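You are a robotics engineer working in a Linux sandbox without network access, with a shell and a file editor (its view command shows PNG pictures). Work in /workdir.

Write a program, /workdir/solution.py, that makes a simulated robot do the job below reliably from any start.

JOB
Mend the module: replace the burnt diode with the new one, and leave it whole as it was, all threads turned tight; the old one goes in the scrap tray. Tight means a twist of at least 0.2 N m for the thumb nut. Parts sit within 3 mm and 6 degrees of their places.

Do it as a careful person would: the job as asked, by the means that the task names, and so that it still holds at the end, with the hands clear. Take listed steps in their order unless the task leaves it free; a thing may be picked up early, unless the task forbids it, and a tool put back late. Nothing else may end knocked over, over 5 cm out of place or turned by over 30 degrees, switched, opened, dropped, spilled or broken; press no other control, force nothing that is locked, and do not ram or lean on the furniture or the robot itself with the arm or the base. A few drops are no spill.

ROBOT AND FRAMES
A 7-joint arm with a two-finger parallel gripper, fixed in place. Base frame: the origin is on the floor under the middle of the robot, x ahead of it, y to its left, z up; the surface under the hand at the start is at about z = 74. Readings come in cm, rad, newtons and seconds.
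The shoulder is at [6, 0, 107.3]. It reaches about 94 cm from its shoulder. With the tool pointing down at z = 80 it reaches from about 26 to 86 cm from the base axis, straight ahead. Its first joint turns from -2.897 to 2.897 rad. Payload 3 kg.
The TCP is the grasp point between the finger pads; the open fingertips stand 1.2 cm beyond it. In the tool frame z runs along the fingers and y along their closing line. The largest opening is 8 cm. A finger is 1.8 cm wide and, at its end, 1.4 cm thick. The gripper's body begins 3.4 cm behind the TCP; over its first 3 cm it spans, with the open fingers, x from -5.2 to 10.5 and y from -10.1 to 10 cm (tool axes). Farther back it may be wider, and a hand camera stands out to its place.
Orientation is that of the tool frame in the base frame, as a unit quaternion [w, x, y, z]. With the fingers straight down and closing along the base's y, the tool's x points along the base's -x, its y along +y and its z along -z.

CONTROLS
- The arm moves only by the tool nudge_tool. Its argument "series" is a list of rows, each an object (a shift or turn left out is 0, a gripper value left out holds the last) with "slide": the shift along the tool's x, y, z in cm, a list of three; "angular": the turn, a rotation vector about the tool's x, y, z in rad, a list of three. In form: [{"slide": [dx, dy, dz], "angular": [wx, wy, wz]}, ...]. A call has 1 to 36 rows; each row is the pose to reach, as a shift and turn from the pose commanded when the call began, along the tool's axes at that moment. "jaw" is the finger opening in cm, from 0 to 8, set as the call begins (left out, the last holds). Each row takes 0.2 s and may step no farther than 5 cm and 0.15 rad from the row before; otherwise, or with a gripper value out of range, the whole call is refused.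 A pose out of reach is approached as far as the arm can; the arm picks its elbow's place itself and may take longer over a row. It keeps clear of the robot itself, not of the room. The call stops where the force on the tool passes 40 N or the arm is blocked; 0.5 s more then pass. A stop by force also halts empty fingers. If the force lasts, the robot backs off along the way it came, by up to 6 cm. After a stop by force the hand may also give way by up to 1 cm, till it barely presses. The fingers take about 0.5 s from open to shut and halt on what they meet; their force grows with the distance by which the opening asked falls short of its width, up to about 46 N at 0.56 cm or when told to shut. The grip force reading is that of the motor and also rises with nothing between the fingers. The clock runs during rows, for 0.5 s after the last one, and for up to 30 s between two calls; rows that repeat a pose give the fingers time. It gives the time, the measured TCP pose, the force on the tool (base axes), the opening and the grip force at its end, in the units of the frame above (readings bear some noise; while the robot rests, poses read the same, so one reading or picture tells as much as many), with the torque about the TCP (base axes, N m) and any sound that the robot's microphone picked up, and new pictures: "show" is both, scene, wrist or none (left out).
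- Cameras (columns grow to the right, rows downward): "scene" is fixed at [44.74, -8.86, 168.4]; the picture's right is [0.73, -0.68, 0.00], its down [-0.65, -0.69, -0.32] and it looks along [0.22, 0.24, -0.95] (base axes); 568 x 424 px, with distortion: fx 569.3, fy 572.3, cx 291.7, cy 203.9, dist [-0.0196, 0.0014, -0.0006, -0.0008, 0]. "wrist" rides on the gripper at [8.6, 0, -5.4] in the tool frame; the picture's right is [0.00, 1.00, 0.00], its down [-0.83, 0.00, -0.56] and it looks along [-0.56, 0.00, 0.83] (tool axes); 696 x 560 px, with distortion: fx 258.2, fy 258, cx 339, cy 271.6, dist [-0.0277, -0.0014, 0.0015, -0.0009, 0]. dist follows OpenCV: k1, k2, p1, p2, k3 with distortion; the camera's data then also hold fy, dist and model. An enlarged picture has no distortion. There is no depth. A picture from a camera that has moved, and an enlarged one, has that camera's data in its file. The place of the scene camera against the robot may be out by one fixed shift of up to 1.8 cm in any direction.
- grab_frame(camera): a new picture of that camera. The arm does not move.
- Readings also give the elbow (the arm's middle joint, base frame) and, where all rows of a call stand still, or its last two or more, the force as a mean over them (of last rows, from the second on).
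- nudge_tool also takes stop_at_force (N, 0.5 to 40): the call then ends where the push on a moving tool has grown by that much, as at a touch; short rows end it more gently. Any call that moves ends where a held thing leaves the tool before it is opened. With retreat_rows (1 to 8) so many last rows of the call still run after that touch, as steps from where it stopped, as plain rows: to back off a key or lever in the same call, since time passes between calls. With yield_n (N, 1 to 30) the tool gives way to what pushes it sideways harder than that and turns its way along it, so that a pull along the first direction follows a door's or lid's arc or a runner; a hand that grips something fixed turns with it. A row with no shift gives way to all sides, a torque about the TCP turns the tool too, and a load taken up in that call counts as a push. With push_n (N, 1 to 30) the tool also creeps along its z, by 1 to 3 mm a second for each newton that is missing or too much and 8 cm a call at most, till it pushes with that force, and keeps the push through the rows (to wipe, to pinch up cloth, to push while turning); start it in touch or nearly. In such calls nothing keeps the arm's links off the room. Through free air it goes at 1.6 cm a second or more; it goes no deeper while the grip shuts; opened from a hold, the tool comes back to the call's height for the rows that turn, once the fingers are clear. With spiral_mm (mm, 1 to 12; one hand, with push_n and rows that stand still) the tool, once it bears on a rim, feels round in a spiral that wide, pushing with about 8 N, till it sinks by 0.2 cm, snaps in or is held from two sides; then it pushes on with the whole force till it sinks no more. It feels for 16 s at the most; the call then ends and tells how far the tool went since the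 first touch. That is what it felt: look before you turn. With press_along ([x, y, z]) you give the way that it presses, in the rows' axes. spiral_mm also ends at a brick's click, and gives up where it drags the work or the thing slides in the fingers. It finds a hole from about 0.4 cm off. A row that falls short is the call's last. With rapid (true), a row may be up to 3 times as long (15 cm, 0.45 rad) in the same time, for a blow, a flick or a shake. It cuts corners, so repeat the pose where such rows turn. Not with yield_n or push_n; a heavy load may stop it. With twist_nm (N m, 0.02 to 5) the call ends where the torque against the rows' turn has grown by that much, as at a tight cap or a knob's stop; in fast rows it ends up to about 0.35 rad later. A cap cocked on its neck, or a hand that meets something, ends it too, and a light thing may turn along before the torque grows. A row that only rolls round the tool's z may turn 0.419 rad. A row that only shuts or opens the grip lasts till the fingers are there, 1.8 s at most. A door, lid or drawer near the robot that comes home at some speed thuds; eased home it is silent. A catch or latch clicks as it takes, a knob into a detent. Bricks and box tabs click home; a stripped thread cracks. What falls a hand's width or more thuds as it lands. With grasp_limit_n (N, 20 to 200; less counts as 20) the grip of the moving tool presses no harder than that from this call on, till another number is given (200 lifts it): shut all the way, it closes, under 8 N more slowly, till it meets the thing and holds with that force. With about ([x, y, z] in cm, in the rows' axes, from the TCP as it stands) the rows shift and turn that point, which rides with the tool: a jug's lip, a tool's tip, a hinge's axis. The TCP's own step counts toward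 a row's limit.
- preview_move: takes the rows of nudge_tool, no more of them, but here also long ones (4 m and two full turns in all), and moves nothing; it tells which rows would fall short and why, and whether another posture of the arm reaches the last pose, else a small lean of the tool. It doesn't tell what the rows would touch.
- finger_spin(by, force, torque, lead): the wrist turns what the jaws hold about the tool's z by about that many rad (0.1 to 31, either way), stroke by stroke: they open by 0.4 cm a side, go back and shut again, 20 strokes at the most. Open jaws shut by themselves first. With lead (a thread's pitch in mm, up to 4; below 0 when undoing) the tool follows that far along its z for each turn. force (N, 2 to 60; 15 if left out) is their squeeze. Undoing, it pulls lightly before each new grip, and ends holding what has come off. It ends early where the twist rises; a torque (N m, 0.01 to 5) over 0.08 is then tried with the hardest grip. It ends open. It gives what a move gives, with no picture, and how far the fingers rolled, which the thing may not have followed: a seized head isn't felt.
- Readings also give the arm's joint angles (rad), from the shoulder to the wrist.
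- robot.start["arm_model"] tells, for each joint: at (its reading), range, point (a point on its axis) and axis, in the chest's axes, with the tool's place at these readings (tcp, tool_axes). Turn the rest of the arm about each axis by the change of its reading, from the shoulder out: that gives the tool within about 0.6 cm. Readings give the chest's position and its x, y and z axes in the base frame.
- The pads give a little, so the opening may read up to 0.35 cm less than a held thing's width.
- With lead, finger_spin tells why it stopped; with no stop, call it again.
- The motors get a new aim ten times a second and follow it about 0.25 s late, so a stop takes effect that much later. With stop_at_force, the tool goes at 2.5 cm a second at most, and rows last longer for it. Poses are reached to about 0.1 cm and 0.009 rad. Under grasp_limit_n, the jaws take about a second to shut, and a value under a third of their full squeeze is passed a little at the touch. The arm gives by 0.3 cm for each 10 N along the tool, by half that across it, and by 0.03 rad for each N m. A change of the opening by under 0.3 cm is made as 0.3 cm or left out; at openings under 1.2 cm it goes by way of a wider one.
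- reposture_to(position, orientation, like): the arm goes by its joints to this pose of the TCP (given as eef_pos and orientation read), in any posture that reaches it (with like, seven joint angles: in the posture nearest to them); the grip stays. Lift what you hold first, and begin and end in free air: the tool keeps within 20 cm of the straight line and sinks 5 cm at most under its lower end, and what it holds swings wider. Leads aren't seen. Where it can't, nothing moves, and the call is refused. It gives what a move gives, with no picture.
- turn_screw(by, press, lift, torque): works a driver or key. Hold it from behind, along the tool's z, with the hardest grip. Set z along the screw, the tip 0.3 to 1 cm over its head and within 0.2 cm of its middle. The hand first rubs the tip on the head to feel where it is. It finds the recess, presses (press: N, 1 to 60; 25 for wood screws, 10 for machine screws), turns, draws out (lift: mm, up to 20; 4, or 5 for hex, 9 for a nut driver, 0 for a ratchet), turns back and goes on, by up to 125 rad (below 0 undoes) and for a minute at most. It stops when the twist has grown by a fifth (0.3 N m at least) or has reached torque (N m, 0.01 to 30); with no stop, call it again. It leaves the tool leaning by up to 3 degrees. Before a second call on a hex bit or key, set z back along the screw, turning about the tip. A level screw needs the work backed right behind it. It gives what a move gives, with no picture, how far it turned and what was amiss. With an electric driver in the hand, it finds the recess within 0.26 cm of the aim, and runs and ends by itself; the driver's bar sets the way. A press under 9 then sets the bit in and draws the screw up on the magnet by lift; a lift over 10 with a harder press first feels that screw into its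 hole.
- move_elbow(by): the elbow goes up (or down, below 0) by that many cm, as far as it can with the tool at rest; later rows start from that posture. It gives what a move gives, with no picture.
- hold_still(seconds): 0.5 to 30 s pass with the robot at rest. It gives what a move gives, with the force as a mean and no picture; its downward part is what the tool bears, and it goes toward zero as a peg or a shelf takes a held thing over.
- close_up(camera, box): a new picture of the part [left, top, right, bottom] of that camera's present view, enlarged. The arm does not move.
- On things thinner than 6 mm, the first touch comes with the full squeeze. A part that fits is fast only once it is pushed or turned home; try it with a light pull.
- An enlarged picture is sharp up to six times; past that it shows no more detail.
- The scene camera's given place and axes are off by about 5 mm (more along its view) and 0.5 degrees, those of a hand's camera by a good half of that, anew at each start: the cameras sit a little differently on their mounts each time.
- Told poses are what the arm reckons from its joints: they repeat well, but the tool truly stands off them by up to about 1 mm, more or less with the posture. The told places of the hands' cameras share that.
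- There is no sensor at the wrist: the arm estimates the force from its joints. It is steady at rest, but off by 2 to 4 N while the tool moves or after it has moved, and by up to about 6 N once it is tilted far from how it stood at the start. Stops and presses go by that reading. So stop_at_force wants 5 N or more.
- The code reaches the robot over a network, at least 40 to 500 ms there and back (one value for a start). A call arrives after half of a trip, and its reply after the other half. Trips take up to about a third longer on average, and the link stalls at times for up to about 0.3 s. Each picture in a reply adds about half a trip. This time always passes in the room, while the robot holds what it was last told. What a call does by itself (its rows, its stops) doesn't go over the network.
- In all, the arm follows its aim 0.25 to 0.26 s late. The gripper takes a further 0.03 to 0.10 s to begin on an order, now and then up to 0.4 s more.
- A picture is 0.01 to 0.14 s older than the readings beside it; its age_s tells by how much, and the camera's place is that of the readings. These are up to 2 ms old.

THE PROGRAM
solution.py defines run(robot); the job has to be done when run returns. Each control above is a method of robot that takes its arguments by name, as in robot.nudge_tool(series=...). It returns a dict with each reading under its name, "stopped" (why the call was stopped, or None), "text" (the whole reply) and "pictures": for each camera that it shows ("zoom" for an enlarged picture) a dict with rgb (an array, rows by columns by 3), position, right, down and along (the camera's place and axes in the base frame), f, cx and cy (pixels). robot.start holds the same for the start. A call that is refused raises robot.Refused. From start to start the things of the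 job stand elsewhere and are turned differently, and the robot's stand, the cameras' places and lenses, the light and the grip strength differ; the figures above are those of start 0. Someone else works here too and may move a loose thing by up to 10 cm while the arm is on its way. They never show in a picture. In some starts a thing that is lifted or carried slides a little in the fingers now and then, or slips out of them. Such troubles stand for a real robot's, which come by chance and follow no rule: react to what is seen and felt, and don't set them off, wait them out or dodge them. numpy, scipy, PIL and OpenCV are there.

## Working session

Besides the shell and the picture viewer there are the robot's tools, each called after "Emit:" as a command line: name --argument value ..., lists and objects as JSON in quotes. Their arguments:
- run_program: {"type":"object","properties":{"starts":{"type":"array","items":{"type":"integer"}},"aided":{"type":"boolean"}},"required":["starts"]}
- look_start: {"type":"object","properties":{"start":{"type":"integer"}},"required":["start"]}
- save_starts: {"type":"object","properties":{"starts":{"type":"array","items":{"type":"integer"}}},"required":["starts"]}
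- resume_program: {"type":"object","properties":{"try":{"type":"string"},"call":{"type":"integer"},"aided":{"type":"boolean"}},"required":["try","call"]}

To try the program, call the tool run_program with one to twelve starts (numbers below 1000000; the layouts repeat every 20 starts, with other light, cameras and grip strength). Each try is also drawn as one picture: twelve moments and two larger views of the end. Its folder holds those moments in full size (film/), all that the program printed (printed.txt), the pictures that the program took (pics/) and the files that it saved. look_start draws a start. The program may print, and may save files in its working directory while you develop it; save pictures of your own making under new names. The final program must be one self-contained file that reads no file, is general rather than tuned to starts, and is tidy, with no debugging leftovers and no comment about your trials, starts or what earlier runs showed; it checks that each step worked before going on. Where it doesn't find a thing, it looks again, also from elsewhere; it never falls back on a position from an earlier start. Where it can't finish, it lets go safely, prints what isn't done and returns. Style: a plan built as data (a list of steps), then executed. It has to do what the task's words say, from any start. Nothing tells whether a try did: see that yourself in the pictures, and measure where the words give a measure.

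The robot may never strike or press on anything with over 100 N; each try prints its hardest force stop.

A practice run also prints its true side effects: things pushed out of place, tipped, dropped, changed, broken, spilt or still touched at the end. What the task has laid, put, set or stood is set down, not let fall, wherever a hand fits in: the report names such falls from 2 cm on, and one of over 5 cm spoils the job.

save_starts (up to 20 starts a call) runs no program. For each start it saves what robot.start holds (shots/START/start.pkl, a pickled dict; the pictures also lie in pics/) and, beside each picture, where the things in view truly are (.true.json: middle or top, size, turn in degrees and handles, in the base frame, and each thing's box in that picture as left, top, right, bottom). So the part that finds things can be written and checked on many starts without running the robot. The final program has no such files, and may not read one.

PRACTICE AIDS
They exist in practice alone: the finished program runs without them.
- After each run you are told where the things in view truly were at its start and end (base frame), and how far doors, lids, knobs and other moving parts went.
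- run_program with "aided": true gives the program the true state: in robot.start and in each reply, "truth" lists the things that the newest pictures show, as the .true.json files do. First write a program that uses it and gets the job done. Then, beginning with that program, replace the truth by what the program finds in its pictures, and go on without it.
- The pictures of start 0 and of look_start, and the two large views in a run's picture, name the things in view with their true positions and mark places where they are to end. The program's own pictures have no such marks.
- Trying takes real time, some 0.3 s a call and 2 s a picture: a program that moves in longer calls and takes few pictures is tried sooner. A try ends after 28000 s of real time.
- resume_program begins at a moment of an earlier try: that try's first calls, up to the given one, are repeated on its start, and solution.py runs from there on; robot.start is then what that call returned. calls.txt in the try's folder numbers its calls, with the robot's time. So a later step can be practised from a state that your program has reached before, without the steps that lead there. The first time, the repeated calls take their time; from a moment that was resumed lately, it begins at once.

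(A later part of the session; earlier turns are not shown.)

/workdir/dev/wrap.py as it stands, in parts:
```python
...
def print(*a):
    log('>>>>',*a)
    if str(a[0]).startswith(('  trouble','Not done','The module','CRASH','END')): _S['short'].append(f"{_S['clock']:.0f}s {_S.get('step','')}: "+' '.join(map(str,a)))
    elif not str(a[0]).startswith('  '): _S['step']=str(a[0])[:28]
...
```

```bash
cd /workdir; cat dev/show.sh; grep -n "DROP\|>>>>" runs/050_start173/log.txt | tail -14 | cut -c1-140; awk '/\[ *(45[0-9]|4[6-9][0-9]|[5-6][0-9][0-9]|7[0-3][0-9])\.[0-9] /' runs/050_start173/log.txt | grep -v "fit \|colours" | cut -c1-215 | head -120
```

```text
#!/bin/bash
# show.sh folder from to n
sed -n "/$2/,/$3/p" $( [ -d runs/$1 ] && echo runs/$1 || echo dev/fk/$1 )/log.txt | sed 's/nudge_ _send<//; s/follow<//; s/<attempt//; s/the force on the tool changed by as much as was asked.*/touch/; s/  */ /g' | cut -c1-${5:-200} | awk '/fit check_in_hand/{c++; if(c%3!=1 && SH=="") next} {print}' SH=$SH | head -${4:-80}
186:[ 329.5 #134] >>>>   trouble: induced drop
257:[ 432.2 #179] >>>> plug in the new diode
271:[ 452.9 #188] !!!! DROP new diode [18.68 74.75 78.81]
274:[ 455.1 #190] >>>>   trouble: induced drop
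303:[ 500.3 #210] >>>>   trouble: it slipped out of the fingers
393:[ 691.8 #270] >>>>   trouble: it slipped out of the fingers
401:[ 714.0 #278] >>>>   trouble: the arm was held up on its way
408:[ 733.5 #286] >>>>   trouble: the arm was held up on its way
415:[ 752.4 #294] >>>>   trouble: the arm was held up on its way
422:[ 771.4 #302] >>>>   trouble: the arm was held up on its way
429:[ 790.5 #310] >>>>   trouble: the arm was held up on its way
436:[ 809.9 #318] >>>>   trouble: the arm was held up on its way
439:[ 813.1 #320] >>>> Not done: plug in the new diode; put the heat sink back; put the lid back; screw the second thumb nut on tight; screw
442:[ 815.5 #321] >>>> END cpu 133s mem 250
[ 451.1 #187]      nudge_ _send<set_jaw<seize 2 {'jaw': 0} [18.77 74.81 76.86] F [-1.2, 0.0, -0.5] w 1.11 41.5 q7 -1.243
[ 451.1 #187]   put new diode seize<pick<bring hand [ 18.72  74.81  74.    -0.23   0.34 -13.78] err [ 0.03  0.01 -0.05] yaw 0.2 tilt 0
[ 452.9 #188]      nudge_ _send<follow<_dfollow 6 {} [18.68 74.75 78.81] F [-0.7, 0.4, -1.5] w 1.11 41.4 q7 -1.239
[ 452.9 #188] !!!! DROP new diode [18.68 74.75 78.81]
[ 454.1 #189]      nudge_ _send<follow<_dfollow 2 {'jaw': 2.6100000000000003} [18.72 74.78 78.81] F [-0.5, 0.6, -1.1] w 2.6 0.0 q7 -1.241
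[ 455.1 #190]      nudge_ _send<follow<_dfollow 2 {} [18.68 74.79 80.16] F [0.0, 0.7, -0.7] w 2.6 0.1 q7 -1.241
[ 455.1 #190] >>>>   trouble: induced drop
[ 455.1 #190]   put new diode lose<recover<attempt  [ 18.63  74.79  77.3   -0.11   0.34 -13.78] err [-0.06 -0.    3.35] yaw 0.2 tilt 0
[ 456.4 #191]      nudge_ _send<set_jaw<let_go 2 {'jaw': 3.9000000000000004} [18.68 74.79 80.16] F [-0.1, 0.6, -0.7] w 3.9 0.1 q7 -1.241
[ 458.6 #192]      nudge_ _send<follow<_dfollow 8 {} [18.71 74.77 84.1 ] F [0.0, -0.3, -0.6] w 3.9 0.1 q7 -1.246
[ 462.8 #193]      nudge_ _send<follow<_dfollow 18 {'jaw': 8.0} [18.63 74.78 86.56] F [0.8, -0.6, 0.0] w 7.97 0.0 q7 0.716
[ 466.5 #195]      nudge_ _send<follow<_dfollow 14 {'jaw': 8.0} [18.66 74.76 86.55] F [-0.2, -0.4, -1.3] w 7.97 0.1 q7 -0.684
[ 472.0 #197]      nudge_ _send<follow<_dfollow 14 {'jaw': 8.0} [18.79 74.97 84.23] F [-0.8, -0.5, 0.3] w 7.97 0.0 q7 0.726
[ 475.6 #199]      nudge_ _send<follow<_dfollow 14 {'jaw': 8.0} [18.73 74.86 84.27] F [0.0, -0.4, 0.1] w 7.97 0.0 q7 -0.679
[ 475.6 #200]   put new diode note<_identify<find  [ 18.78  74.9   74.     0.     0.   -16.87] err [0.08 0.1  0.05] yaw -2.9 tilt 0
[ 481.8 #201]      nudge_ _send<follow<_dfollow 14 {'jaw': 8.0} [35.26 49.73 86.  ] F [0.3, 0.4, 0.2] w 7.97 0.1 q7 -0.963
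[ 481.8 #202]   put module inspect<bring<seat  [ 35.26  49.75  74.     0.     0.   -49.23] err [0.06 0.05 0.05] yaw -1.2 tilt 0
[ 486.6 #203]      nudge_ _send<follow<_dfollow 14 {'jaw': np.float64(4.5)} [18.79 74.89 80.69] F [-0.1, -1.8, -0.1] w 4.47 0.0 q7 -1.194
[ 486.6 #204]   put new diode check<look_closely<pick  [ 18.77  74.89  74.     0.     0.   -15.13] err [0.07 0.09 0.05] yaw -1.1 tilt 0
[ 489.2 #205]      nudge_ _send<follow<_dfollow 2 {'jaw': np.float64(2.5)} [18.8  74.91 80.77] F [-0.2, -1.3, -0.3] w 2.47 0.0 q7 -1.216
[ 490.2 #206]      nudge_ _send<follow<_dfollow 2 {} [18.8  74.91 80.77] F [-0.1, -1.3, -0.3] w 2.47 0.0 q7 -1.216
[ 493.4 #207]      nudge_ _send<follow<_dfollow 13 {'stop_at_force': 6.0} [18.74 74.94 76.83] F [-1.0, -0.4, 0.0] w 2.47 0.1 q7 -1.218
[ 494.6 #208]      nudge_ _send<set_jaw<seize 2 {'jaw': 0} [18.75 74.95 76.87] F [-0.6, -0.3, 0.7] w 1.11 42.2 q7 -1.227
[ 494.6 #208]   put new diode seize<pick<bring hand [ 18.78  74.94  74.    -0.11   0.   -14.93] err [-0.02  0.04 -0.05] yaw -0.9 tilt 0
[ 496.4 #209]      nudge_ _send<follow<_dfollow 6 {} [18.76 74.92 78.8 ] F [-0.7, 0.3, -1.2] w 1.11 41.8 q7 -1.225
[ 500.3 #210]      nudge_ _send<follow<_dfollow 22 {} [31.72 56.36 85.82] F [-0.6, 0.3, -1.0] w 0.0 32.2 q7 -0.993 stopped in row 17: the held thing left the tool; the commanded pose is now the measured one
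[ 500.3 #210] >>>>   trouble: it slipped out of the fingers
[ 500.3 #210]   put new diode lose<recover<attempt  [ 31.75  56.34  82.95   0.12   0.   -39.41] err [-1.65  4.64  7.8 ] yaw 8.6 tilt 0
[ 501.5 #211]      nudge_ _send<set_jaw<let_go 2 {'jaw': 1.3} [31.75 56.38 85.86] F [-0.5, 0.2, -1.1] w 1.3 0.1 q7 -0.993
[ 503.7 #212]      nudge_ _send<follow<_dfollow 8 {} [31.69 56.36 89.84] F [-0.3, -1.2, -1.5] w 1.3 0.0 q7 -1.028
[ 507.8 #213]      nudge_ _send<follow<_dfollow 17 {'jaw': 8.0} [31.76 56.31 86.5 ] F [0.0, 0.6, 0.2] w 8.0 0.0 q7 0.738
[ 511.4 #215]      nudge_ _send<follow<_dfollow 14 {'jaw': 8.0} [31.69 56.37 86.55] F [0.2, -0.4, -0.7] w 8.0 0.0 q7 -0.62
[ 518.8 #217]      nudge_ _send<follow<_dfollow 14 {'jaw': 8.0} [28.71 56.34 84.14] F [-0.1, -0.3, 0.4] w 8.0 0.1 q7 0.756
[ 522.5 #219]      nudge_ _send<follow<_dfollow 14 {'jaw': 8.0} [28.66 56.41 84.13] F [-0.7, -0.7, -0.3] w 8.0 0.1 q7 -0.586
[ 522.5 #220]   put new diode note<_identify<find  [ 29.45  57.44  75.2   87.   -27.12 -27.12] err [ 0.08  0.03 -0.  ] yaw -1.6 tilt 90
[ 527.6 #221]      nudge_ _send<follow<_dfollow 7 {'jaw': 8.0} [35.21 49.73 86.01] F [-1.4, 0.2, -0.4] w 8.0 0.1 q7 -0.939
[ 527.6 #222]   put module inspect<bring<seat  [ 35.23  49.75  74.     0.     0.   -49.19] err [0.03 0.05 0.05] yaw -1.2 tilt 0
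[ 538.9 #223]      nudge_ _send<follow<_dfollow 24 {'jaw': np.float64(6.0)} [28.68 56.32 80.12] F [0.0, -0.3, -0.2] w 6.0 0.0 q7 1.82
[ 538.9 #224]   put new diode check<look_closely<pick  [ 29.42  57.44  75.2   87.13 -26.52 -26.52] err [ 0.07  0.02 -0.  ] yaw -0.9 tilt 90
[ 545.6 #225]      nudge_ _send<follow<_dfollow 2 {'jaw': np.float64(4.0)} [28.69 56.33 80.04] F [-0.2, -0.3, -0.2] w 4.0 0.0 q7 1.812
[ 546.7 #226]      nudge_ _send<follow<_dfollow 2 {} [28.69 56.33 80.06] F [-0.2, -0.3, -0.2] w 4.0 0.2 q7 1.813
[ 549.9 #227]      nudge_ _send<follow<_dfollow 13 {'stop_at_force': 6.0} [28.68 56.31 76.11] F [-0.5, -0.4, 0.8] w 4.0 0.0 q7 1.815
[ 551.1 #228]      nudge_ _send<set_jaw<seize 2 {'jaw': 0} [28.68 56.31 76.11] F [-0.4, -0.5, 0.8] w 2.6 41.8 q7 1.815
[ 551.1 #228]   put new diode seize<pick<bring hand [ 29.43  57.44  75.2   87.12 -26.7  -26.52] err [-0.03  0.02 -0.  ] yaw 0.0 tilt 89
[ 552.9 #229]      nudge_ _send<follow<_dfollow 6 {} [28.7  56.33 78.1 ] F [-0.6, 0.3, -0.7] w 2.6 41.8 q7 1.813
[ 564.4 #230]      nudge_ _send<follow<_dfollow 24 {} [19.05 64.63 78.83] F [0.6, -1.4, 0.1] w 2.6 42.1 q7 -0.072
[ 564.4 #231]   put new diode check_in_hand<hover<set_down hand [17.66 64.6  77.99 64.03 76.7  75.78] err [-0.01  0.13 -0.01] yaw -0.4 tilt 90
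[ 565.8 #232]      nudge_ _send<follow<_dfollow 2 {} [19.04 64.32 78.81] F [-0.2, -0.9, -0.4] w 2.6 42.5 q7 -0.079
[ 569.5 #233]      nudge_ _send<follow<_dfollow 15 {'stop_at_force': 6.0} [19.05 64.4  75.46] F [-0.2, -1.3, 1.7] w 2.6 41.9 q7 -0.066 stopped in row 15: the force on the tool changed by as much as was asked; the co
[ 569.5 #233]   put new diode leave<set_down<bring  [17.69 64.34 74.6  63.82 77.17 77.17] err [0.02 0.09 0.  ] yaw -0.2 tilt 89
[ 570.5 #234]      nudge_ _send<set_jaw<let_go 2 {'jaw': np.float64(4.0)} [19.05 64.39 75.45] F [-0.2, -1.1, 1.0] w 4.0 0.0 q7 -0.066
[ 572.7 #235]      nudge_ _send<follow<_dfollow 8 {} [19.04 64.35 79.42] F [0.5, -0.4, -1.0] w 4.0 0.1 q7 -0.084
[ 575.5 #236]      nudge_ _send<follow<_dfollow 11 {'jaw': 8.0} [35.26 49.74 85.94] F [-0.6, -0.3, -0.4] w 8.0 0.0 q7 -0.922
[ 575.5 #237]   put module inspect<bring<seat  [ 35.24  49.75  74.     0.     0.   -49.22] err [0.04 0.05 0.05] yaw -1.2 tilt 0
[ 586.7 #238]      nudge_ _send<follow<_dfollow 20 {'jaw': np.float64(5.1)} [19.01 64.62 79.71] F [0.2, -0.1, -1.1] w 5.1 0.0 q7 1.621
[ 586.7 #239]   put new diode check<look_closely<pick  [17.69 64.36 74.6  64.27 76.56 76.56] err [0.02 0.09 0.  ] yaw -1.0 tilt 90
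[ 594.4 #240]      nudge_ _send<follow<_dfollow 2 {'jaw': np.float64(3.1)} [19.03 64.62 79.7 ] F [0.4, -0.1, -1.1] w 3.1 0.0 q7 1.634
[ 595.5 #241]      nudge_ _send<follow<_dfollow 2 {} [19.03 64.62 79.71] F [0.4, -0.2, -1.1] w 3.1 0.0 q7 1.634
[ 598.7 #242]      nudge_ _send<follow<_dfollow 13 {'stop_at_force': 6.0} [19.05 64.52 75.66] F [-0.7, 0.0, -0.1] w 3.1 0.1 q7 1.663
[ 599.9 #243]      nudge_ _send<set_jaw<seize 2 {'jaw': 0} [19.05 64.52 75.66] F [-0.7, -0.1, -0.1] w 1.7 42.0 q7 1.663
[ 599.9 #243]   put new diode seize<pick<bring hand [17.7  64.28 74.6  64.28 76.74 76.53] err [0.03 0.02 0.  ] yaw -0.9 tilt 90
[ 601.7 #244]      nudge_ _send<follow<_dfollow 6 {} [19.07 64.59 77.69] F [-0.6, -1.2, -1.7] w 1.7 42.0 q7 1.648
[ 613.2 #245]      nudge_ _send<follow<_dfollow 28 {} [11.93 67.35 82.32] F [-2.0, -2.1, -0.7] w 1.7 42.4 q7 -0.155
[ 615.8 #246]      nudge_ _send<follow<_dfollow 10 {} [ 9.84 68.09 78.97] F [-1.0, -1.3, 0.9] w 1.7 42.3 q7 -0.679
[ 615.8 #247]   put new diode check_in_hand<hover<set_down hand [ 10.96  69.16  79.65 146.42 -67.02 -13.13] err [ 0.09  0.17 -0.22] yaw -0.3 tilt 160
[ 617.1 #248]      nudge_ _send<follow<_dfollow 2 {} [ 9.76 67.92 79.01] F [-0.7, -1.1, -0.3] w 1.7 42.1 q7 -0.677
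[ 620.7 #249]      nudge_ _send<follow<_dfollow 14 {'stop_at_force': 6.0} [ 9.82 67.95 75.86] F [-0.7, -1.2, 1.8] w 1.7 41.5 q7 -0.634 stopped in row 14: the force on the tool changed by as much as was asked; the co
[ 620.7 #249]   put new diode leave<set_down<bring  [ 10.39  68.6   76.7  163.65 -74.96  -0.  ] err [-0.11 -0.   -0.15] yaw -0.2 tilt 161
[ 621.9 #250]      nudge_ _send<set_jaw<let_go 2 {'jaw': np.float64(3.1)} [ 9.81 67.95 75.86] F [-1.0, -1.4, 0.9] w 3.1 0.1 q7 -0.634
[ 624.1 #251]      nudge_ _send<follow<_dfollow 8 {} [ 9.79 67.92 79.85] F [-0.9, -2.8, -0.3] w 3.1 0.1 q7 -0.693
[ 630.6 #252]      nudge_ _send<follow<_dfollow 29 {'jaw': 8.0} [10.27 68.55 86.28] F [0.2, -0.5, 0.9] w 7.99 0.0 q7 0.693
[ 631.8 #253]      nudge_ _send<follow<_dfollow 3 {'jaw': 8.0} [10.38 68.57 86.5 ] F [-0.1, -0.2, -0.2] w 7.99 0.1 q7 0.761
[ 635.5 #255]      nudge_ _send<follow<_dfollow 14 {'jaw': 8.0} [10.39 68.55 86.58] F [-0.8, -0.1, 0.3] w 7.99 0.1 q7 -0.618
[ 641.0 #257]      nudge_ _send<follow<_dfollow 14 {'jaw': 8.0} [10.24 68.3  84.35] F [-0.8, -0.1, 0.3] w 7.99 0.0 q7 0.754
[ 644.7 #259]      nudge_ _send<follow<_dfollow 14 {'jaw': 8.0} [10.2  68.29 84.33] F [0.0, -0.4, -1.0] w 7.99 0.1 q7 -0.599
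[ 644.7 #260]   put new diode note<_identify<find  [  10.24   68.29   76.7  -163.16   76.03   -0.  ] err [0.04 0.09 0.05] yaw -1.0 tilt 180
[ 650.9 #261]      nudge_ _send<follow<_dfollow 14 {'jaw': 8.0} [35.27 49.71 85.96] F [-0.7, 0.9, -0.8] w 7.99 0.0 q7 -0.967
[ 650.9 #262]   put module inspect<bring<seat  [ 35.25  49.75  74.     0.     0.   -49.25] err [0.05 0.05 0.05] yaw -1.2 tilt 0
[ 662.7 #263]      nudge_ _send<follow<_dfollow 14 {'jaw': np.float64(4.5)} [10.36 68.17 79.69] F [-0.1, 0.1, 1.3] w 4.49 0.0 q7 -0.576
[ 662.7 #264]   put new diode check<look_closely<pick  [  10.25   68.27   76.7  -163.22   75.89   -0.  ] err [0.05 0.07 0.05] yaw -0.9 tilt 180
[ 672.9 #265]      nudge_ _send<follow<_dfollow 2 {'jaw': np.float64(2.5000000000000004)} [10.38 68.17 79.7 ] F [-0.1, 0.1, 1.3] w 2.49 0.0 q7 -0.578
[ 673.9 #266]      nudge_ _send<follow<_dfollow 2 {} [10.38 68.17 79.7 ] F [-0.2, 0.2, 1.2] w 2.49 0.3 q7 -0.578
[ 677.1 #267]      nudge_ _send<follow<_dfollow 13 {'stop_at_force': 6.0} [10.42 68.09 75.72] F [0.2, -0.9, 0.7] w 2.49 0.0 q7 -0.571
[ 678.3 #268]      nudge_ _send<set_jaw<seize 2 {'jaw': 0} [10.43 68.09 75.73] F [0.3, -0.8, 0.8] w 1.12 42.5 q7 -0.571
[ 678.3 #268]   put new diode seize<pick<bring hand [  10.27   68.28   76.7  -163.11   75.86    0.11] err [ 0.06 -0.01 -0.05] yaw -0.9 tilt 180
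[ 680.2 #269]      nudge_ _send<follow<_dfollow 6 {} [10.36 68.11 77.71] F [0.4, -0.7, -0.8] w 1.12 42.0 q7 -0.572
[ 691.8 #270]      nudge_ _send<follow<_dfollow 24 {} [ 5.84 63.07 79.85] F [-1.4, -1.4, -0.2] w 0.0 32.9 q7 -0.468 stopped in row 19: the held thing left the tool; the commanded pose is now the measured one
[ 691.8 #270] >>>>   trouble: it slipped out of the fingers
[ 691.8 #270]   put new diode lose<recover<attempt  [   5.05   62.52   80.14 -134.9   -28.29  -69.67] err [ 3.55 -6.46  4.84] yaw -65.7 tilt 90
[ 693.0 #271]      nudge_ _send<set_jaw<let_go 2 {'jaw': 1.3} [ 5.85 63.07 79.86] F [-1.4, -1.5, -0.1] w 1.3 0.1 q7 -0.468
[ 695.2 #272]      nudge_ _send<follow<_dfollow 8 {} [ 6.29 62.28 83.79] F [-1.9, -2.3, -0.8] w 1.3 0.1 q7 -0.541
[ 701.5 #273]      nudge_ _send<follow<_dfollow 28 {'jaw': 8.0} [ 6.42 63.58 86.53] F [1.0, 0.2, 0.3] w 7.99 0.2 q7 0.672
[ 705.1 #275]      nudge_ _send<follow<_dfollow 14 {'jaw': 8.0} [ 6.37 63.54 86.53] F [-0.4, -0.4, -1.0] w 7.99 0.0 q7 -0.702
[ 710.6 #277]      nudge_ _send<follow<_dfollow 14 {'jaw': 8.0} [ 1.68 65.85 83.9 ] F [1.4, -3.6, 1.1] w 7.99 0.1 q7 0.511 stopped in row 12: the force on the tool passed its limit at 40 N (the readings are from aft
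[ 714.0 #278]      nudge_ _send<follow<_dfollow 14 {} [ 6.34 63.62 86.57] F [-1.0, 0.6, 0.0] w 7.99 0.1 q7 -0.682
[ 714.0 #278] >>>>   trouble: the arm was held up on its way
[ 715.0 #279]      nudge_ _send<set_jaw<let_go 2 {'jaw': 8} [ 6.35 63.62 86.55] F [-1.1, 0.5, 0.0] w 7.99 0.0 q7 -0.681
[ 717.2 #280]      nudge_ _send<follow<_dfollow 8 {} [ 6.29 63.63 90.55] F [0.1, -0.1, -2.1] w 7.99 0.1 q7 -0.703
[ 720.7 #281]      nudge_ _send<follow<_dfollow 14 {'jaw': 8.0} [ 6.41 63.59 86.56] F [-0.3, -0.3, 0.4] w 7.99 0.0 q7 0.686
[ 724.4 #283]      nudge_ _send<follow<_dfollow 14 {'jaw': 8.0} [ 6.39 63.6  86.52] F [0.2, -0.5, -0.2] w 7.99 0.1 q7 -0.672
[ 729.9 #285]      nudge_ _send<follow<_dfollow 14 {'jaw': 8.0} [ 1.19 65.41 83.87] F [1.0, -1.1, 0.5] w 7.99 0.0 q7 0.552 stopped in row 13: the force on the tool passed its limit at 48 N (the readings are from aft
[ 733.5 #286]      nudge_ _send<follow<_dfollow 15 {} [ 6.39 63.57 86.59] F [0.3, 0.1, -0.8] w 7.99 0.0 q7 -0.66
[ 733.5 #286] >>>>   trouble: the arm was held up on its way
[ 734.5 #287]      nudge_ _send<set_jaw<let_go 2 {'jaw': 8} [ 6.37 63.58 86.58] F [0.5, 0.1, -0.7] w 7.99 0.1 q7 -0.658
[ 736.7 #288]      nudge_ _send<follow<_dfollow 8 {} [ 6.35 63.65 90.54] F [0.0, 0.2, -0.5] w 7.99 0.1 q7 -0.682
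```

```bash
cd /workdir; ls runs/050_start173/film; python - <<'E'
import cv2,glob,numpy as np
F=sorted(glob.glob('runs/050_start173/film/*.png'))[-3:]
W=sorted(glob.glob('runs/050_start173/pics/*wrist*.png'))[:6]
print(W)
a=np.hstack([cv2.resize(cv2.imread(f),(520,388)) for f in F]); b=np.hstack([cv2.resize(cv2.imread(f),(520,418)) for f in W[3:6]])
cv2.imwrite('dev/t.png',np.vstack([a,b]))
E
```

```text
00_0s.png
01_24s.png
02_69s.png
03_97s.png
04_149s.png
05_189s.png
06_264s.png
07_333s.png
08_463s.png
09_576s.png
10_771s.png
11_816s.png
['runs/050_start173/pics/000_wrist.png', 'runs/050_start173/pics/002_wrist.png', 'runs/050_start173/pics/004_wrist.png', 'runs/050_start173/pics/007_wrist.png', 'runs/050_start173/pics/010_wrist.png', 'runs/050_start173/pics/014_wrist.png']
```

View /workdir/dev/t.png

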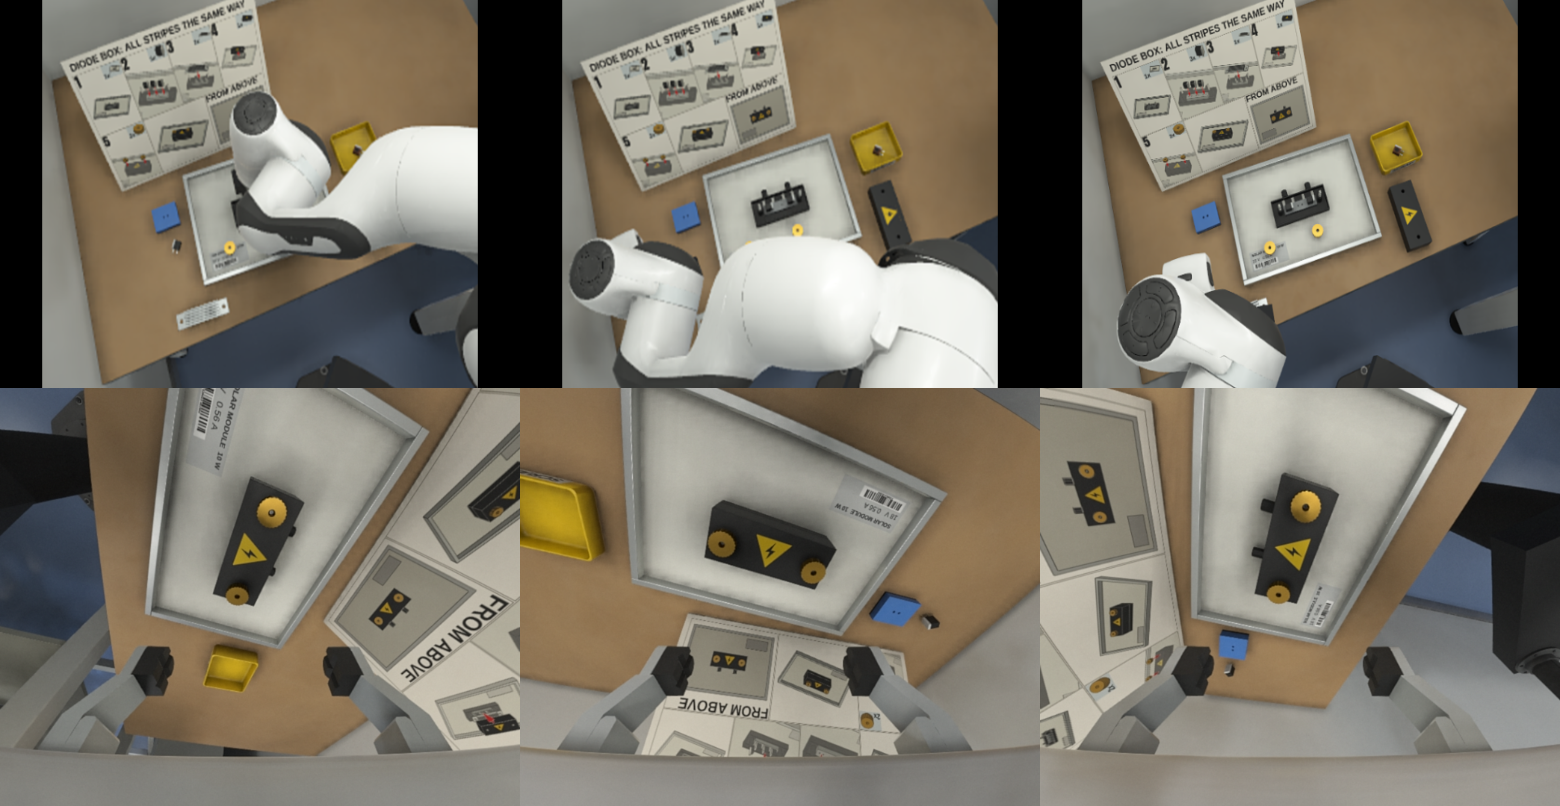

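```bash
cd /workdir; sed -n '/>>>> put the heat sink back/,$p' runs/050_start174/log.txt | grep "put heat\|>>>>\|left the tool" | sed 's/nudge_ _send<//; s/follow<//; s/<attempt//; s/  */ /g' | cut -c1-175 | head -75; echo; sed -n '/>>>> take off the heat sink/,/>>>> look at the dio/p' runs/050_start174/log.txt | grep "put heat\|>>>>\|left the tool" | sed 's/nudge_ _send<//; s/follow<//; s/<attempt//; s/  */ /g' | cut -c1-175
```

```text
[ 755.6 #304] >>>> put the heat sink back
[ 766.3 #309] put heat sink check<look_closely<pick [ 53.66 38.56 74. 0. 0. 136.07] err [-0.04 -0.04 0. ] yaw 0.1 tilt 0
[ 773.2 #313] put heat sink seize<pick<bring hand [ 53.68 38.58 74. -0.15 0.15 135.95] err [-0.02 -0.01 0. ] yaw -0.0 tilt 0
[ 780.4 #315] _dfollow 24 {} [33.27 62.6 84.54] F [0.7, 1.4, 1.0] w 0.0 32.6 q7 -0.738 stopped in row 24: the held thing left the tool; the commanded pose is now the measured 
[ 780.4 #315] >>>> trouble: it slipped out of the fingers
[ 780.4 #315] put heat sink lose<recover [ 33.26 62.62 83.01 -0.12 -0.24 -62.01] err [-7.24 -1.18 8.41] yaw -9.0 tilt 180
[ 803.9 #325] put heat sink note<_identify<find [ 40.36 63.84 75.76 -81.41 -160.46 2.26] err [-0.15 0.03 -0.04] yaw 179.2 tilt 180
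[ 814.6 #329] put heat sink check<look_closely<pick [ 40.4 63.81 75.76 -80.64 -160.86 2.26] err [-0.11 0. -0.04] yaw 179.8 tilt 180
[ 823.8 #333] put heat sink seize<pick<bring hand [ 40.4 63.81 75.76 -79.49 -160.41 4.65] err [-0.03 -0.01 -0.04] yaw -179.7 tilt 180
[ 832.6 #336] put heat sink check_in_hand<hover<set_down hand [ 1.91 75.67 78.54 -68.14 -165.97 -0.05] err [-0.09 -0.03 -0.06] yaw 179.4 tilt 177
[ 837.9 #338] put heat sink leave<set_down<bring [ 2. 75.72 75.2 67.49 166.87 0. ] err [-0.1 -0.08 -0.1 ] yaw 180.0 tilt 177
[ 850.9 #344] put heat sink check<look_closely<pick [ 1.97 75.7 75.2 67.44 166.89 0. ] err [-0.13 -0.1 -0.1 ] yaw 180.0 tilt 177
[ 860.6 #348] put heat sink seize<pick<bring hand [ 2. 75.73 75.2 68.73 166.24 0.54] err [0.01 0.03 0. ] yaw -179.9 tilt 180
[ 864.4 #351] put heat sink check_in_hand<hover<set_down hand [ 1.92 75.64 78.45 -67.61 -166.42 0.27] err [-0.08 -0.06 -0.05] yaw 179.8 tilt 179
[ 869.7 #353] put heat sink leave<set_down<bring [ 1.98 75.68 75.2 67.44 166.89 0. ] err [-0.12 -0.12 0. ] yaw 180.0 tilt 179
[ 883.2 #359] put heat sink check<look_closely<pick [ 2.01 75.76 75.2 67.6 166.82 0. ] err [-0.09 -0.04 0. ] yaw 179.9 tilt 180
[ 892.9 #363] put heat sink seize<pick<bring hand [ 2.01 75.77 75.2 68.73 166.24 0.54] err [0.01 0.07 0. ] yaw 179.1 tilt 180
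[ 894.3 #364] _dfollow 6 {} [ 2.01 75.77 77.37] F [0.4, 1.9, 0.0] w 0.0 34.4 q7 -0.541 stopped in row 5: the held thing left the tool; the commanded pose is now the measured o
[ 894.3 #364] >>>> trouble: it slipped out of the fingers
[ 894.3 #364] put heat sink lose<recover [ 2.03 75.76 76.91 68.68 166.13 0.54] err [ 0.03 -0.04 1.71] yaw -179.9 tilt 180
[ 917.5 #374] put heat sink note<_identify<find [ 1.9 75.72 75.2 166.12 -69.31 -0. ] err [-0.1 -0.08 0. ] yaw -0.3 tilt 180
[ 936.1 #380] put heat sink lose<drag<look_closely [ 2.41 73.17 75.2 166.12 -69.31 -0. ] err [ 0.41 -2.63 0. ] yaw -0.3 tilt 180
[ 959.9 #390] put heat sink note<_identify<find [ 2.34 73.25 75.2 -166.21 69.11 0. ] err [-0.06 -0.05 0. ] yaw -0.2 tilt 180
[ 968.2 #392] put heat sink check<look_closely<pick [ 2.32 73.27 75.2 -166.29 68.91 0. ] err [-0.08 -0.03 0. ] yaw -0.0 tilt 180
[ 978.2 #396] put heat sink seize<pick<bring hand [ 2.35 73.31 75.2 166.7 -62.87 -1.42] err [ 0.04 -0.01 0. ] yaw -1.3 tilt 179
[ 979.6 #397] _dfollow 6 {} [ 2.76 72.96 77.33] F [0.0, 1.7, 0.6] w 0.0 35.6 q7 -0.592 stopped in row 5: the held thing left the tool; the commanded pose is now the measured o
[ 979.6 #397] >>>> trouble: it slipped out of the fingers
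[ 979.6 #397] put heat sink lose<recover [ 2.34 73.31 76.91 166.7 -62.87 -1.42] err [-0.07 0.09 1.71] yaw -0.3 tilt 180
[1002.7 #407] put heat sink note<_identify<find [ 2.27 73.14 75.2 -168.22 64.05 0. ] err [-0.13 -0.06 0. ] yaw -0.7 tilt 180
[1021.7 #413] put heat sink lose<drag<look_closely [ 2.78 70.59 75.2 -168.22 64.05 0. ] err [ 0.38 -2.71 0. ] yaw -0.7 tilt 180
[1046.3 #423] put heat sink note<_identify<find [ 2.75 70.87 75.2 168.28 -63.89 0. ] err [-0.05 -0.03 0. ] yaw -0.6 tilt 180
[1053.2 #425] put heat sink check<look_closely<pick [ 2.76 70.88 75.2 168.38 -63.62 0. ] err [-0.04 -0.02 0. ] yaw -0.4 tilt 180
[1063.7 #429] put heat sink seize<pick<bring hand [ 2.77 70.9 75.2 168.5 -57.53 -1.07] err [ 0.05 -0.02 0. ] yaw 0.3 tilt 180
[1068.6 #432] put heat sink check_in_hand<hover<set_down hand [ 1.86 75.69 78.5 166.21 -68.71 -0.04] err [-0.14 -0.01 0. ] yaw 0.1 tilt 178
[1073.6 #434] put heat sink leave<set_down<bring [ 1.97 75.69 75.2 166.88 -67.46 -0. ] err [-0.13 -0.01 0. ] yaw -0.0 tilt 178
[1086.3 #440] put heat sink check<look_closely<pick [ 2.02 75.7 75.2 167. -67.17 -0. ] err [-0.08 -0. 0. ] yaw 0.2 tilt 178
[1096.3 #444] put heat sink seize<pick<bring hand [ 2.04 75.71 75.2 -169.64 58.1 -0.36] err [ 0.04 -0.08 0. ] yaw -0.8 tilt 180
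[1100.2 #447] put heat sink check_in_hand<hover<set_down hand [ 1.82 75.71 78.45 -167.2 66.28 -0.43] err [-0.08 0.01 -0.05] yaw -0.2 tilt 180
[1105.4 #449] put heat sink leave<set_down<bring [ 1.97 75.68 75.2 166.89 -67.44 -0. ] err [-0.13 -0.02 0. ] yaw -0.0 tilt 180
[1118.5 #455] put heat sink check<look_closely<pick [ 2.37 76.07 75.2 167.49 -65.93 -0. ] err [0.27 0.37 0. ] yaw 1.0 tilt 180
[1123.0 #457] put heat sink check<look_closely<pick [ 2.38 76.08 75.2 167.49 -65.93 -0. ] err [0.28 0.38 0. ] yaw 1.0 tilt 180
[1132.1 #461] put heat sink seize<pick<bring hand [ 2.4 76.1 75.2 166.8 -67.66 -0.18] err [-0.1 0.1 -0. ] yaw -0.2 tilt 180
[1136.0 #464] put heat sink check_in_hand<hover<set_down hand [ 1.93 75.67 78.42 -166.4 68.54 0.75] err [-0.08 -0.03 -0.08] yaw -0.8 tilt 180
[1141.2 #466] put heat sink leave<set_down<bring [ 1.99 75.69 75.2 166.88 -67.45 0. ] err [-0.11 -0.11 0. ] yaw -0.0 tilt 180
[1153.8 #472] put heat sink check<look_closely<pick [ 2.07 75.77 75.2 167.06 -67.03 0. ] err [-0.03 -0.03 0. ] yaw 0.3 tilt 180
[1163.2 #476] put heat sink seize<pick<bring hand [ 2.11 75.81 75.2 160.23 -78.69 -1.25] err [-0. 0.1 -0. ] yaw 0.7 tilt 180
[1167.3 #479] put heat sink check_in_hand<hover<set_down hand [ 1.91 75.57 78.46 166.25 -68.98 0.02] err [-0.09 -0.03 -0.04] yaw -0.1 tilt 179
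[1172.3 #481] put heat sink leave<set_down<bring [ 1.98 75.68 75.2 166.9 -67.42 0. ] err [-0.12 -0.12 0. ] yaw 0.0 tilt 179
[1186.0 #487] put heat sink check<look_closely<pick [ 2.03 75.77 75.2 166.95 -67.28 0. ] err [-0.07 -0.03 0. ] yaw 0.1 tilt 180
[1195.2 #491] put heat sink seize<pick<bring hand [ 2.05 75.79 75.2 166.02 -69.25 -0. ] err [-0.05 0.08 0. ] yaw -0.3 tilt 180
[1198.8 #494] put heat sink check_in_hand<hover<set_down hand [ 1.9 75.61 78.38 -166.85 67.1 0.81] err [-0.1 0.01 -0.02] yaw -0.8 tilt 180
[1204.0 #496] put heat sink leave<set_down<bring [ 1.98 75.67 75.2 166.88 -67.47 0. ] err [-0.12 -0.13 0. ] yaw -1.0 tilt 180
[1216.4 #502] put heat sink check<look_closely<pick [ 2.04 75.75 75.2 166.92 -67.36 0. ] err [-0.06 -0.05 0. ] yaw -1.0 tilt 180
[1225.7 #506] put heat sink seize<pick<bring hand [ 2.07 75.78 75.2 -165.96 69.4 -0.18] err [-0.03 -0.02 0. ] yaw -0.4 tilt 180
[1229.3 #509] put heat sink check_in_hand<hover<set_down hand [ 1.86 75.71 78.47 -166.9 66.87 0.6 ] err [-0.14 0.02 -0.03] yaw -0.7 tilt 180
[1234.5 #511] put heat sink leave<set_down<bring [ 1.96 75.68 75.2 166.9 -67.41 0. ] err [-0.14 -0.12 0. ] yaw 0.0 tilt 180
[1247.2 #517] put heat sink check<look_closely<pick [ 1.94 75.71 75.2 166.84 -67.55 0. ] err [-0.06 0.01 0. ] yaw -0.1 tilt 180
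[1256.5 #521] put heat sink seize<pick<bring hand [ 1.98 75.75 75.2 -165.8 69.77 0. ] err [-0.02 -0.04 -0. ] yaw -0.6 tilt 180
[1260.2 #524] put heat sink check_in_hand<hover<set_down hand [ 1.9 75.75 78.52 -166.84 67.09 0.22] err [-0.1 -0.05 0.02] yaw -0.8 tilt 180
[1265.4 #526] put heat sink leave<set_down<bring [ 1.96 75.7 75.2 166.89 -67.44 0. ] err [-0.04 -0.1 0. ] yaw -1.0 tilt 180
[1278.6 #532] put heat sink check<look_closely<pick [ 1.97 75.73 75.2 167.08 -66.97 0. ] err [-0.03 -0.07 0. ] yaw -0.7 tilt 180
[1288.3 #536] put heat sink seize<pick<bring hand [ 2.02 75.78 75.2 -166.04 69.51 0. ] err [-0.08 0.08 -0. ] yaw -0.4 tilt 180
[1291.9 #539] put heat sink check_in_hand<hover<set_down hand [ 1.83 75.73 78.45 -166.82 67.41 0.27] err [-0.17 0.04 -0.05] yaw -0.0 tilt 180
[1297.2 #541] put heat sink leave<set_down<bring [ 1.97 75.69 75.2 166.88 -67.46 0. ] err [-0.23 -0.01 0. ] yaw -0.0 tilt 180
[1300.6 #543] >>>> trouble: no grip on the heat sink suits its place
[1313.4 #549] put heat sink check<look_closely<pick [ 2.1 75.68 75.2 166.96 -67.25 0. ] err [-0.1 -0.02 0. ] yaw 0.1 tilt 180
[1323.0 #553] put heat sink seize<pick<bring hand [ 2.1 75.68 75.2 -169.66 57.69 -0.36] err [-0.1 0.08 -0. ] yaw -0.6 tilt 179
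[1326.8 #556] put heat sink check_in_hand<hover<set_down hand [ 2.03 75.55 78.48 -167.02 66.36 1.02] err [-0.07 -0.05 -0.02] yaw -0.3 tilt 180
[1331.8 #558] put heat sink leave<set_down<bring [ 1.98 75.68 75.2 166.89 -67.44 0. ] err [-0.12 -0.12 0. ] yaw -1.0 tilt 179
[1344.6 #564] put heat sink check<look_closely<pick [ 2.42 76.13 75.2 166.79 -67.69 0. ] err [-0.08 0.03 0. ] yaw -0.2 tilt 180
[1348.6 #566] put heat sink check<look_closely<pick [ 2.43 76.12 75.2 166.75 -67.78 0. ] err [-0.07 0.02 0. ] yaw -0.2 tilt 180
[1357.6 #570] put heat sink seize<pick<bring hand [ 2.44 76.13 75.2 167.13 -61.4 -0.89] err [ 0.03 0.01 -0. ] yaw -0.3 tilt 179
[1361.4 #573] put heat sink check_in_hand<hover<set_down hand [ 1.92 75.63 78.51 167.03 -66.93 -0.02] err [-0.08 0.03 0.01] yaw -0.7 tilt 179
[1366.8 #575] put heat sink leave<set_down<bring [ 1.98 75.65 75.2 -166.89 67.44 -0. ] err [-0.02 -0.05 0. ] yaw -1.0 tilt 179
[1380.2 #581] put heat sink check<look_closely<pick [ 1.97 75.67 75.2 -167.12 66.86 -0. ] err [-0.03 -0.03 0. ] yaw -0.6 tilt 180

[ 310.8 #126] >>>> take off the heat sink
[ 322.1 #132] put heat sink seize<pick<put_aside hand [ 30.48 65.64 77.8 0.12 -0. -43.94] err [-0.02 0.04 -0. ] yaw 0.1 tilt 0
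[ 324.8 #133] _dfollow 9 {} [30.49 65.64 82.97] F [-0.1, 1.8, 0.7] w 0.0 28.3 q7 -0.888 stopped in row 9: the held thing left the tool; the commanded pose is now the measured 
[ 324.8 #133] >>>> trouble: it slipped out of the fingers
[ 324.8 #133] put heat sink lose<recover [ 30.51 65.62 81.57 0.12 -0. -43.94] err [-0.09 0.02 3.77] yaw -0.9 tilt 0
[ 347.6 #143] put heat sink note<_identify<find [ 30.53 65.6 77.79 0.42 -0.16 -43.5 ] err [-0.08 -0.01 -0.01] yaw -0.5 tilt 0
[ 347.6 #143] put heat sink note<_identify<find hand [ 30.5 65.66 77.8 0. 0. -44.07] err [-0.1 0.06 -0. ] yaw -1.1 tilt 0
[ 359.4 #149] put heat sink seize<pick<put_aside hand [ 30.5 65.64 77.8 -0. 0. -43.69] err [-0.1 0.04 -0. ] yaw -0.7 tilt 0
[ 369.7 #153] put heat sink check_in_hand<hover<set_down hand [ 53.61 38.65 76.99 -0.41 0.13 136.51] err [ 0. -0.04 -0.01] yaw -0.5 tilt 0
[ 374.4 #155] put heat sink leave<set_down<put_aside [ 53.64 38.49 74. 0. 0. 136.09] err [-0.06 -0.11 0. ] yaw 0.1 tilt 1
[ 377.8 #157] >>>> look at the diodes
```

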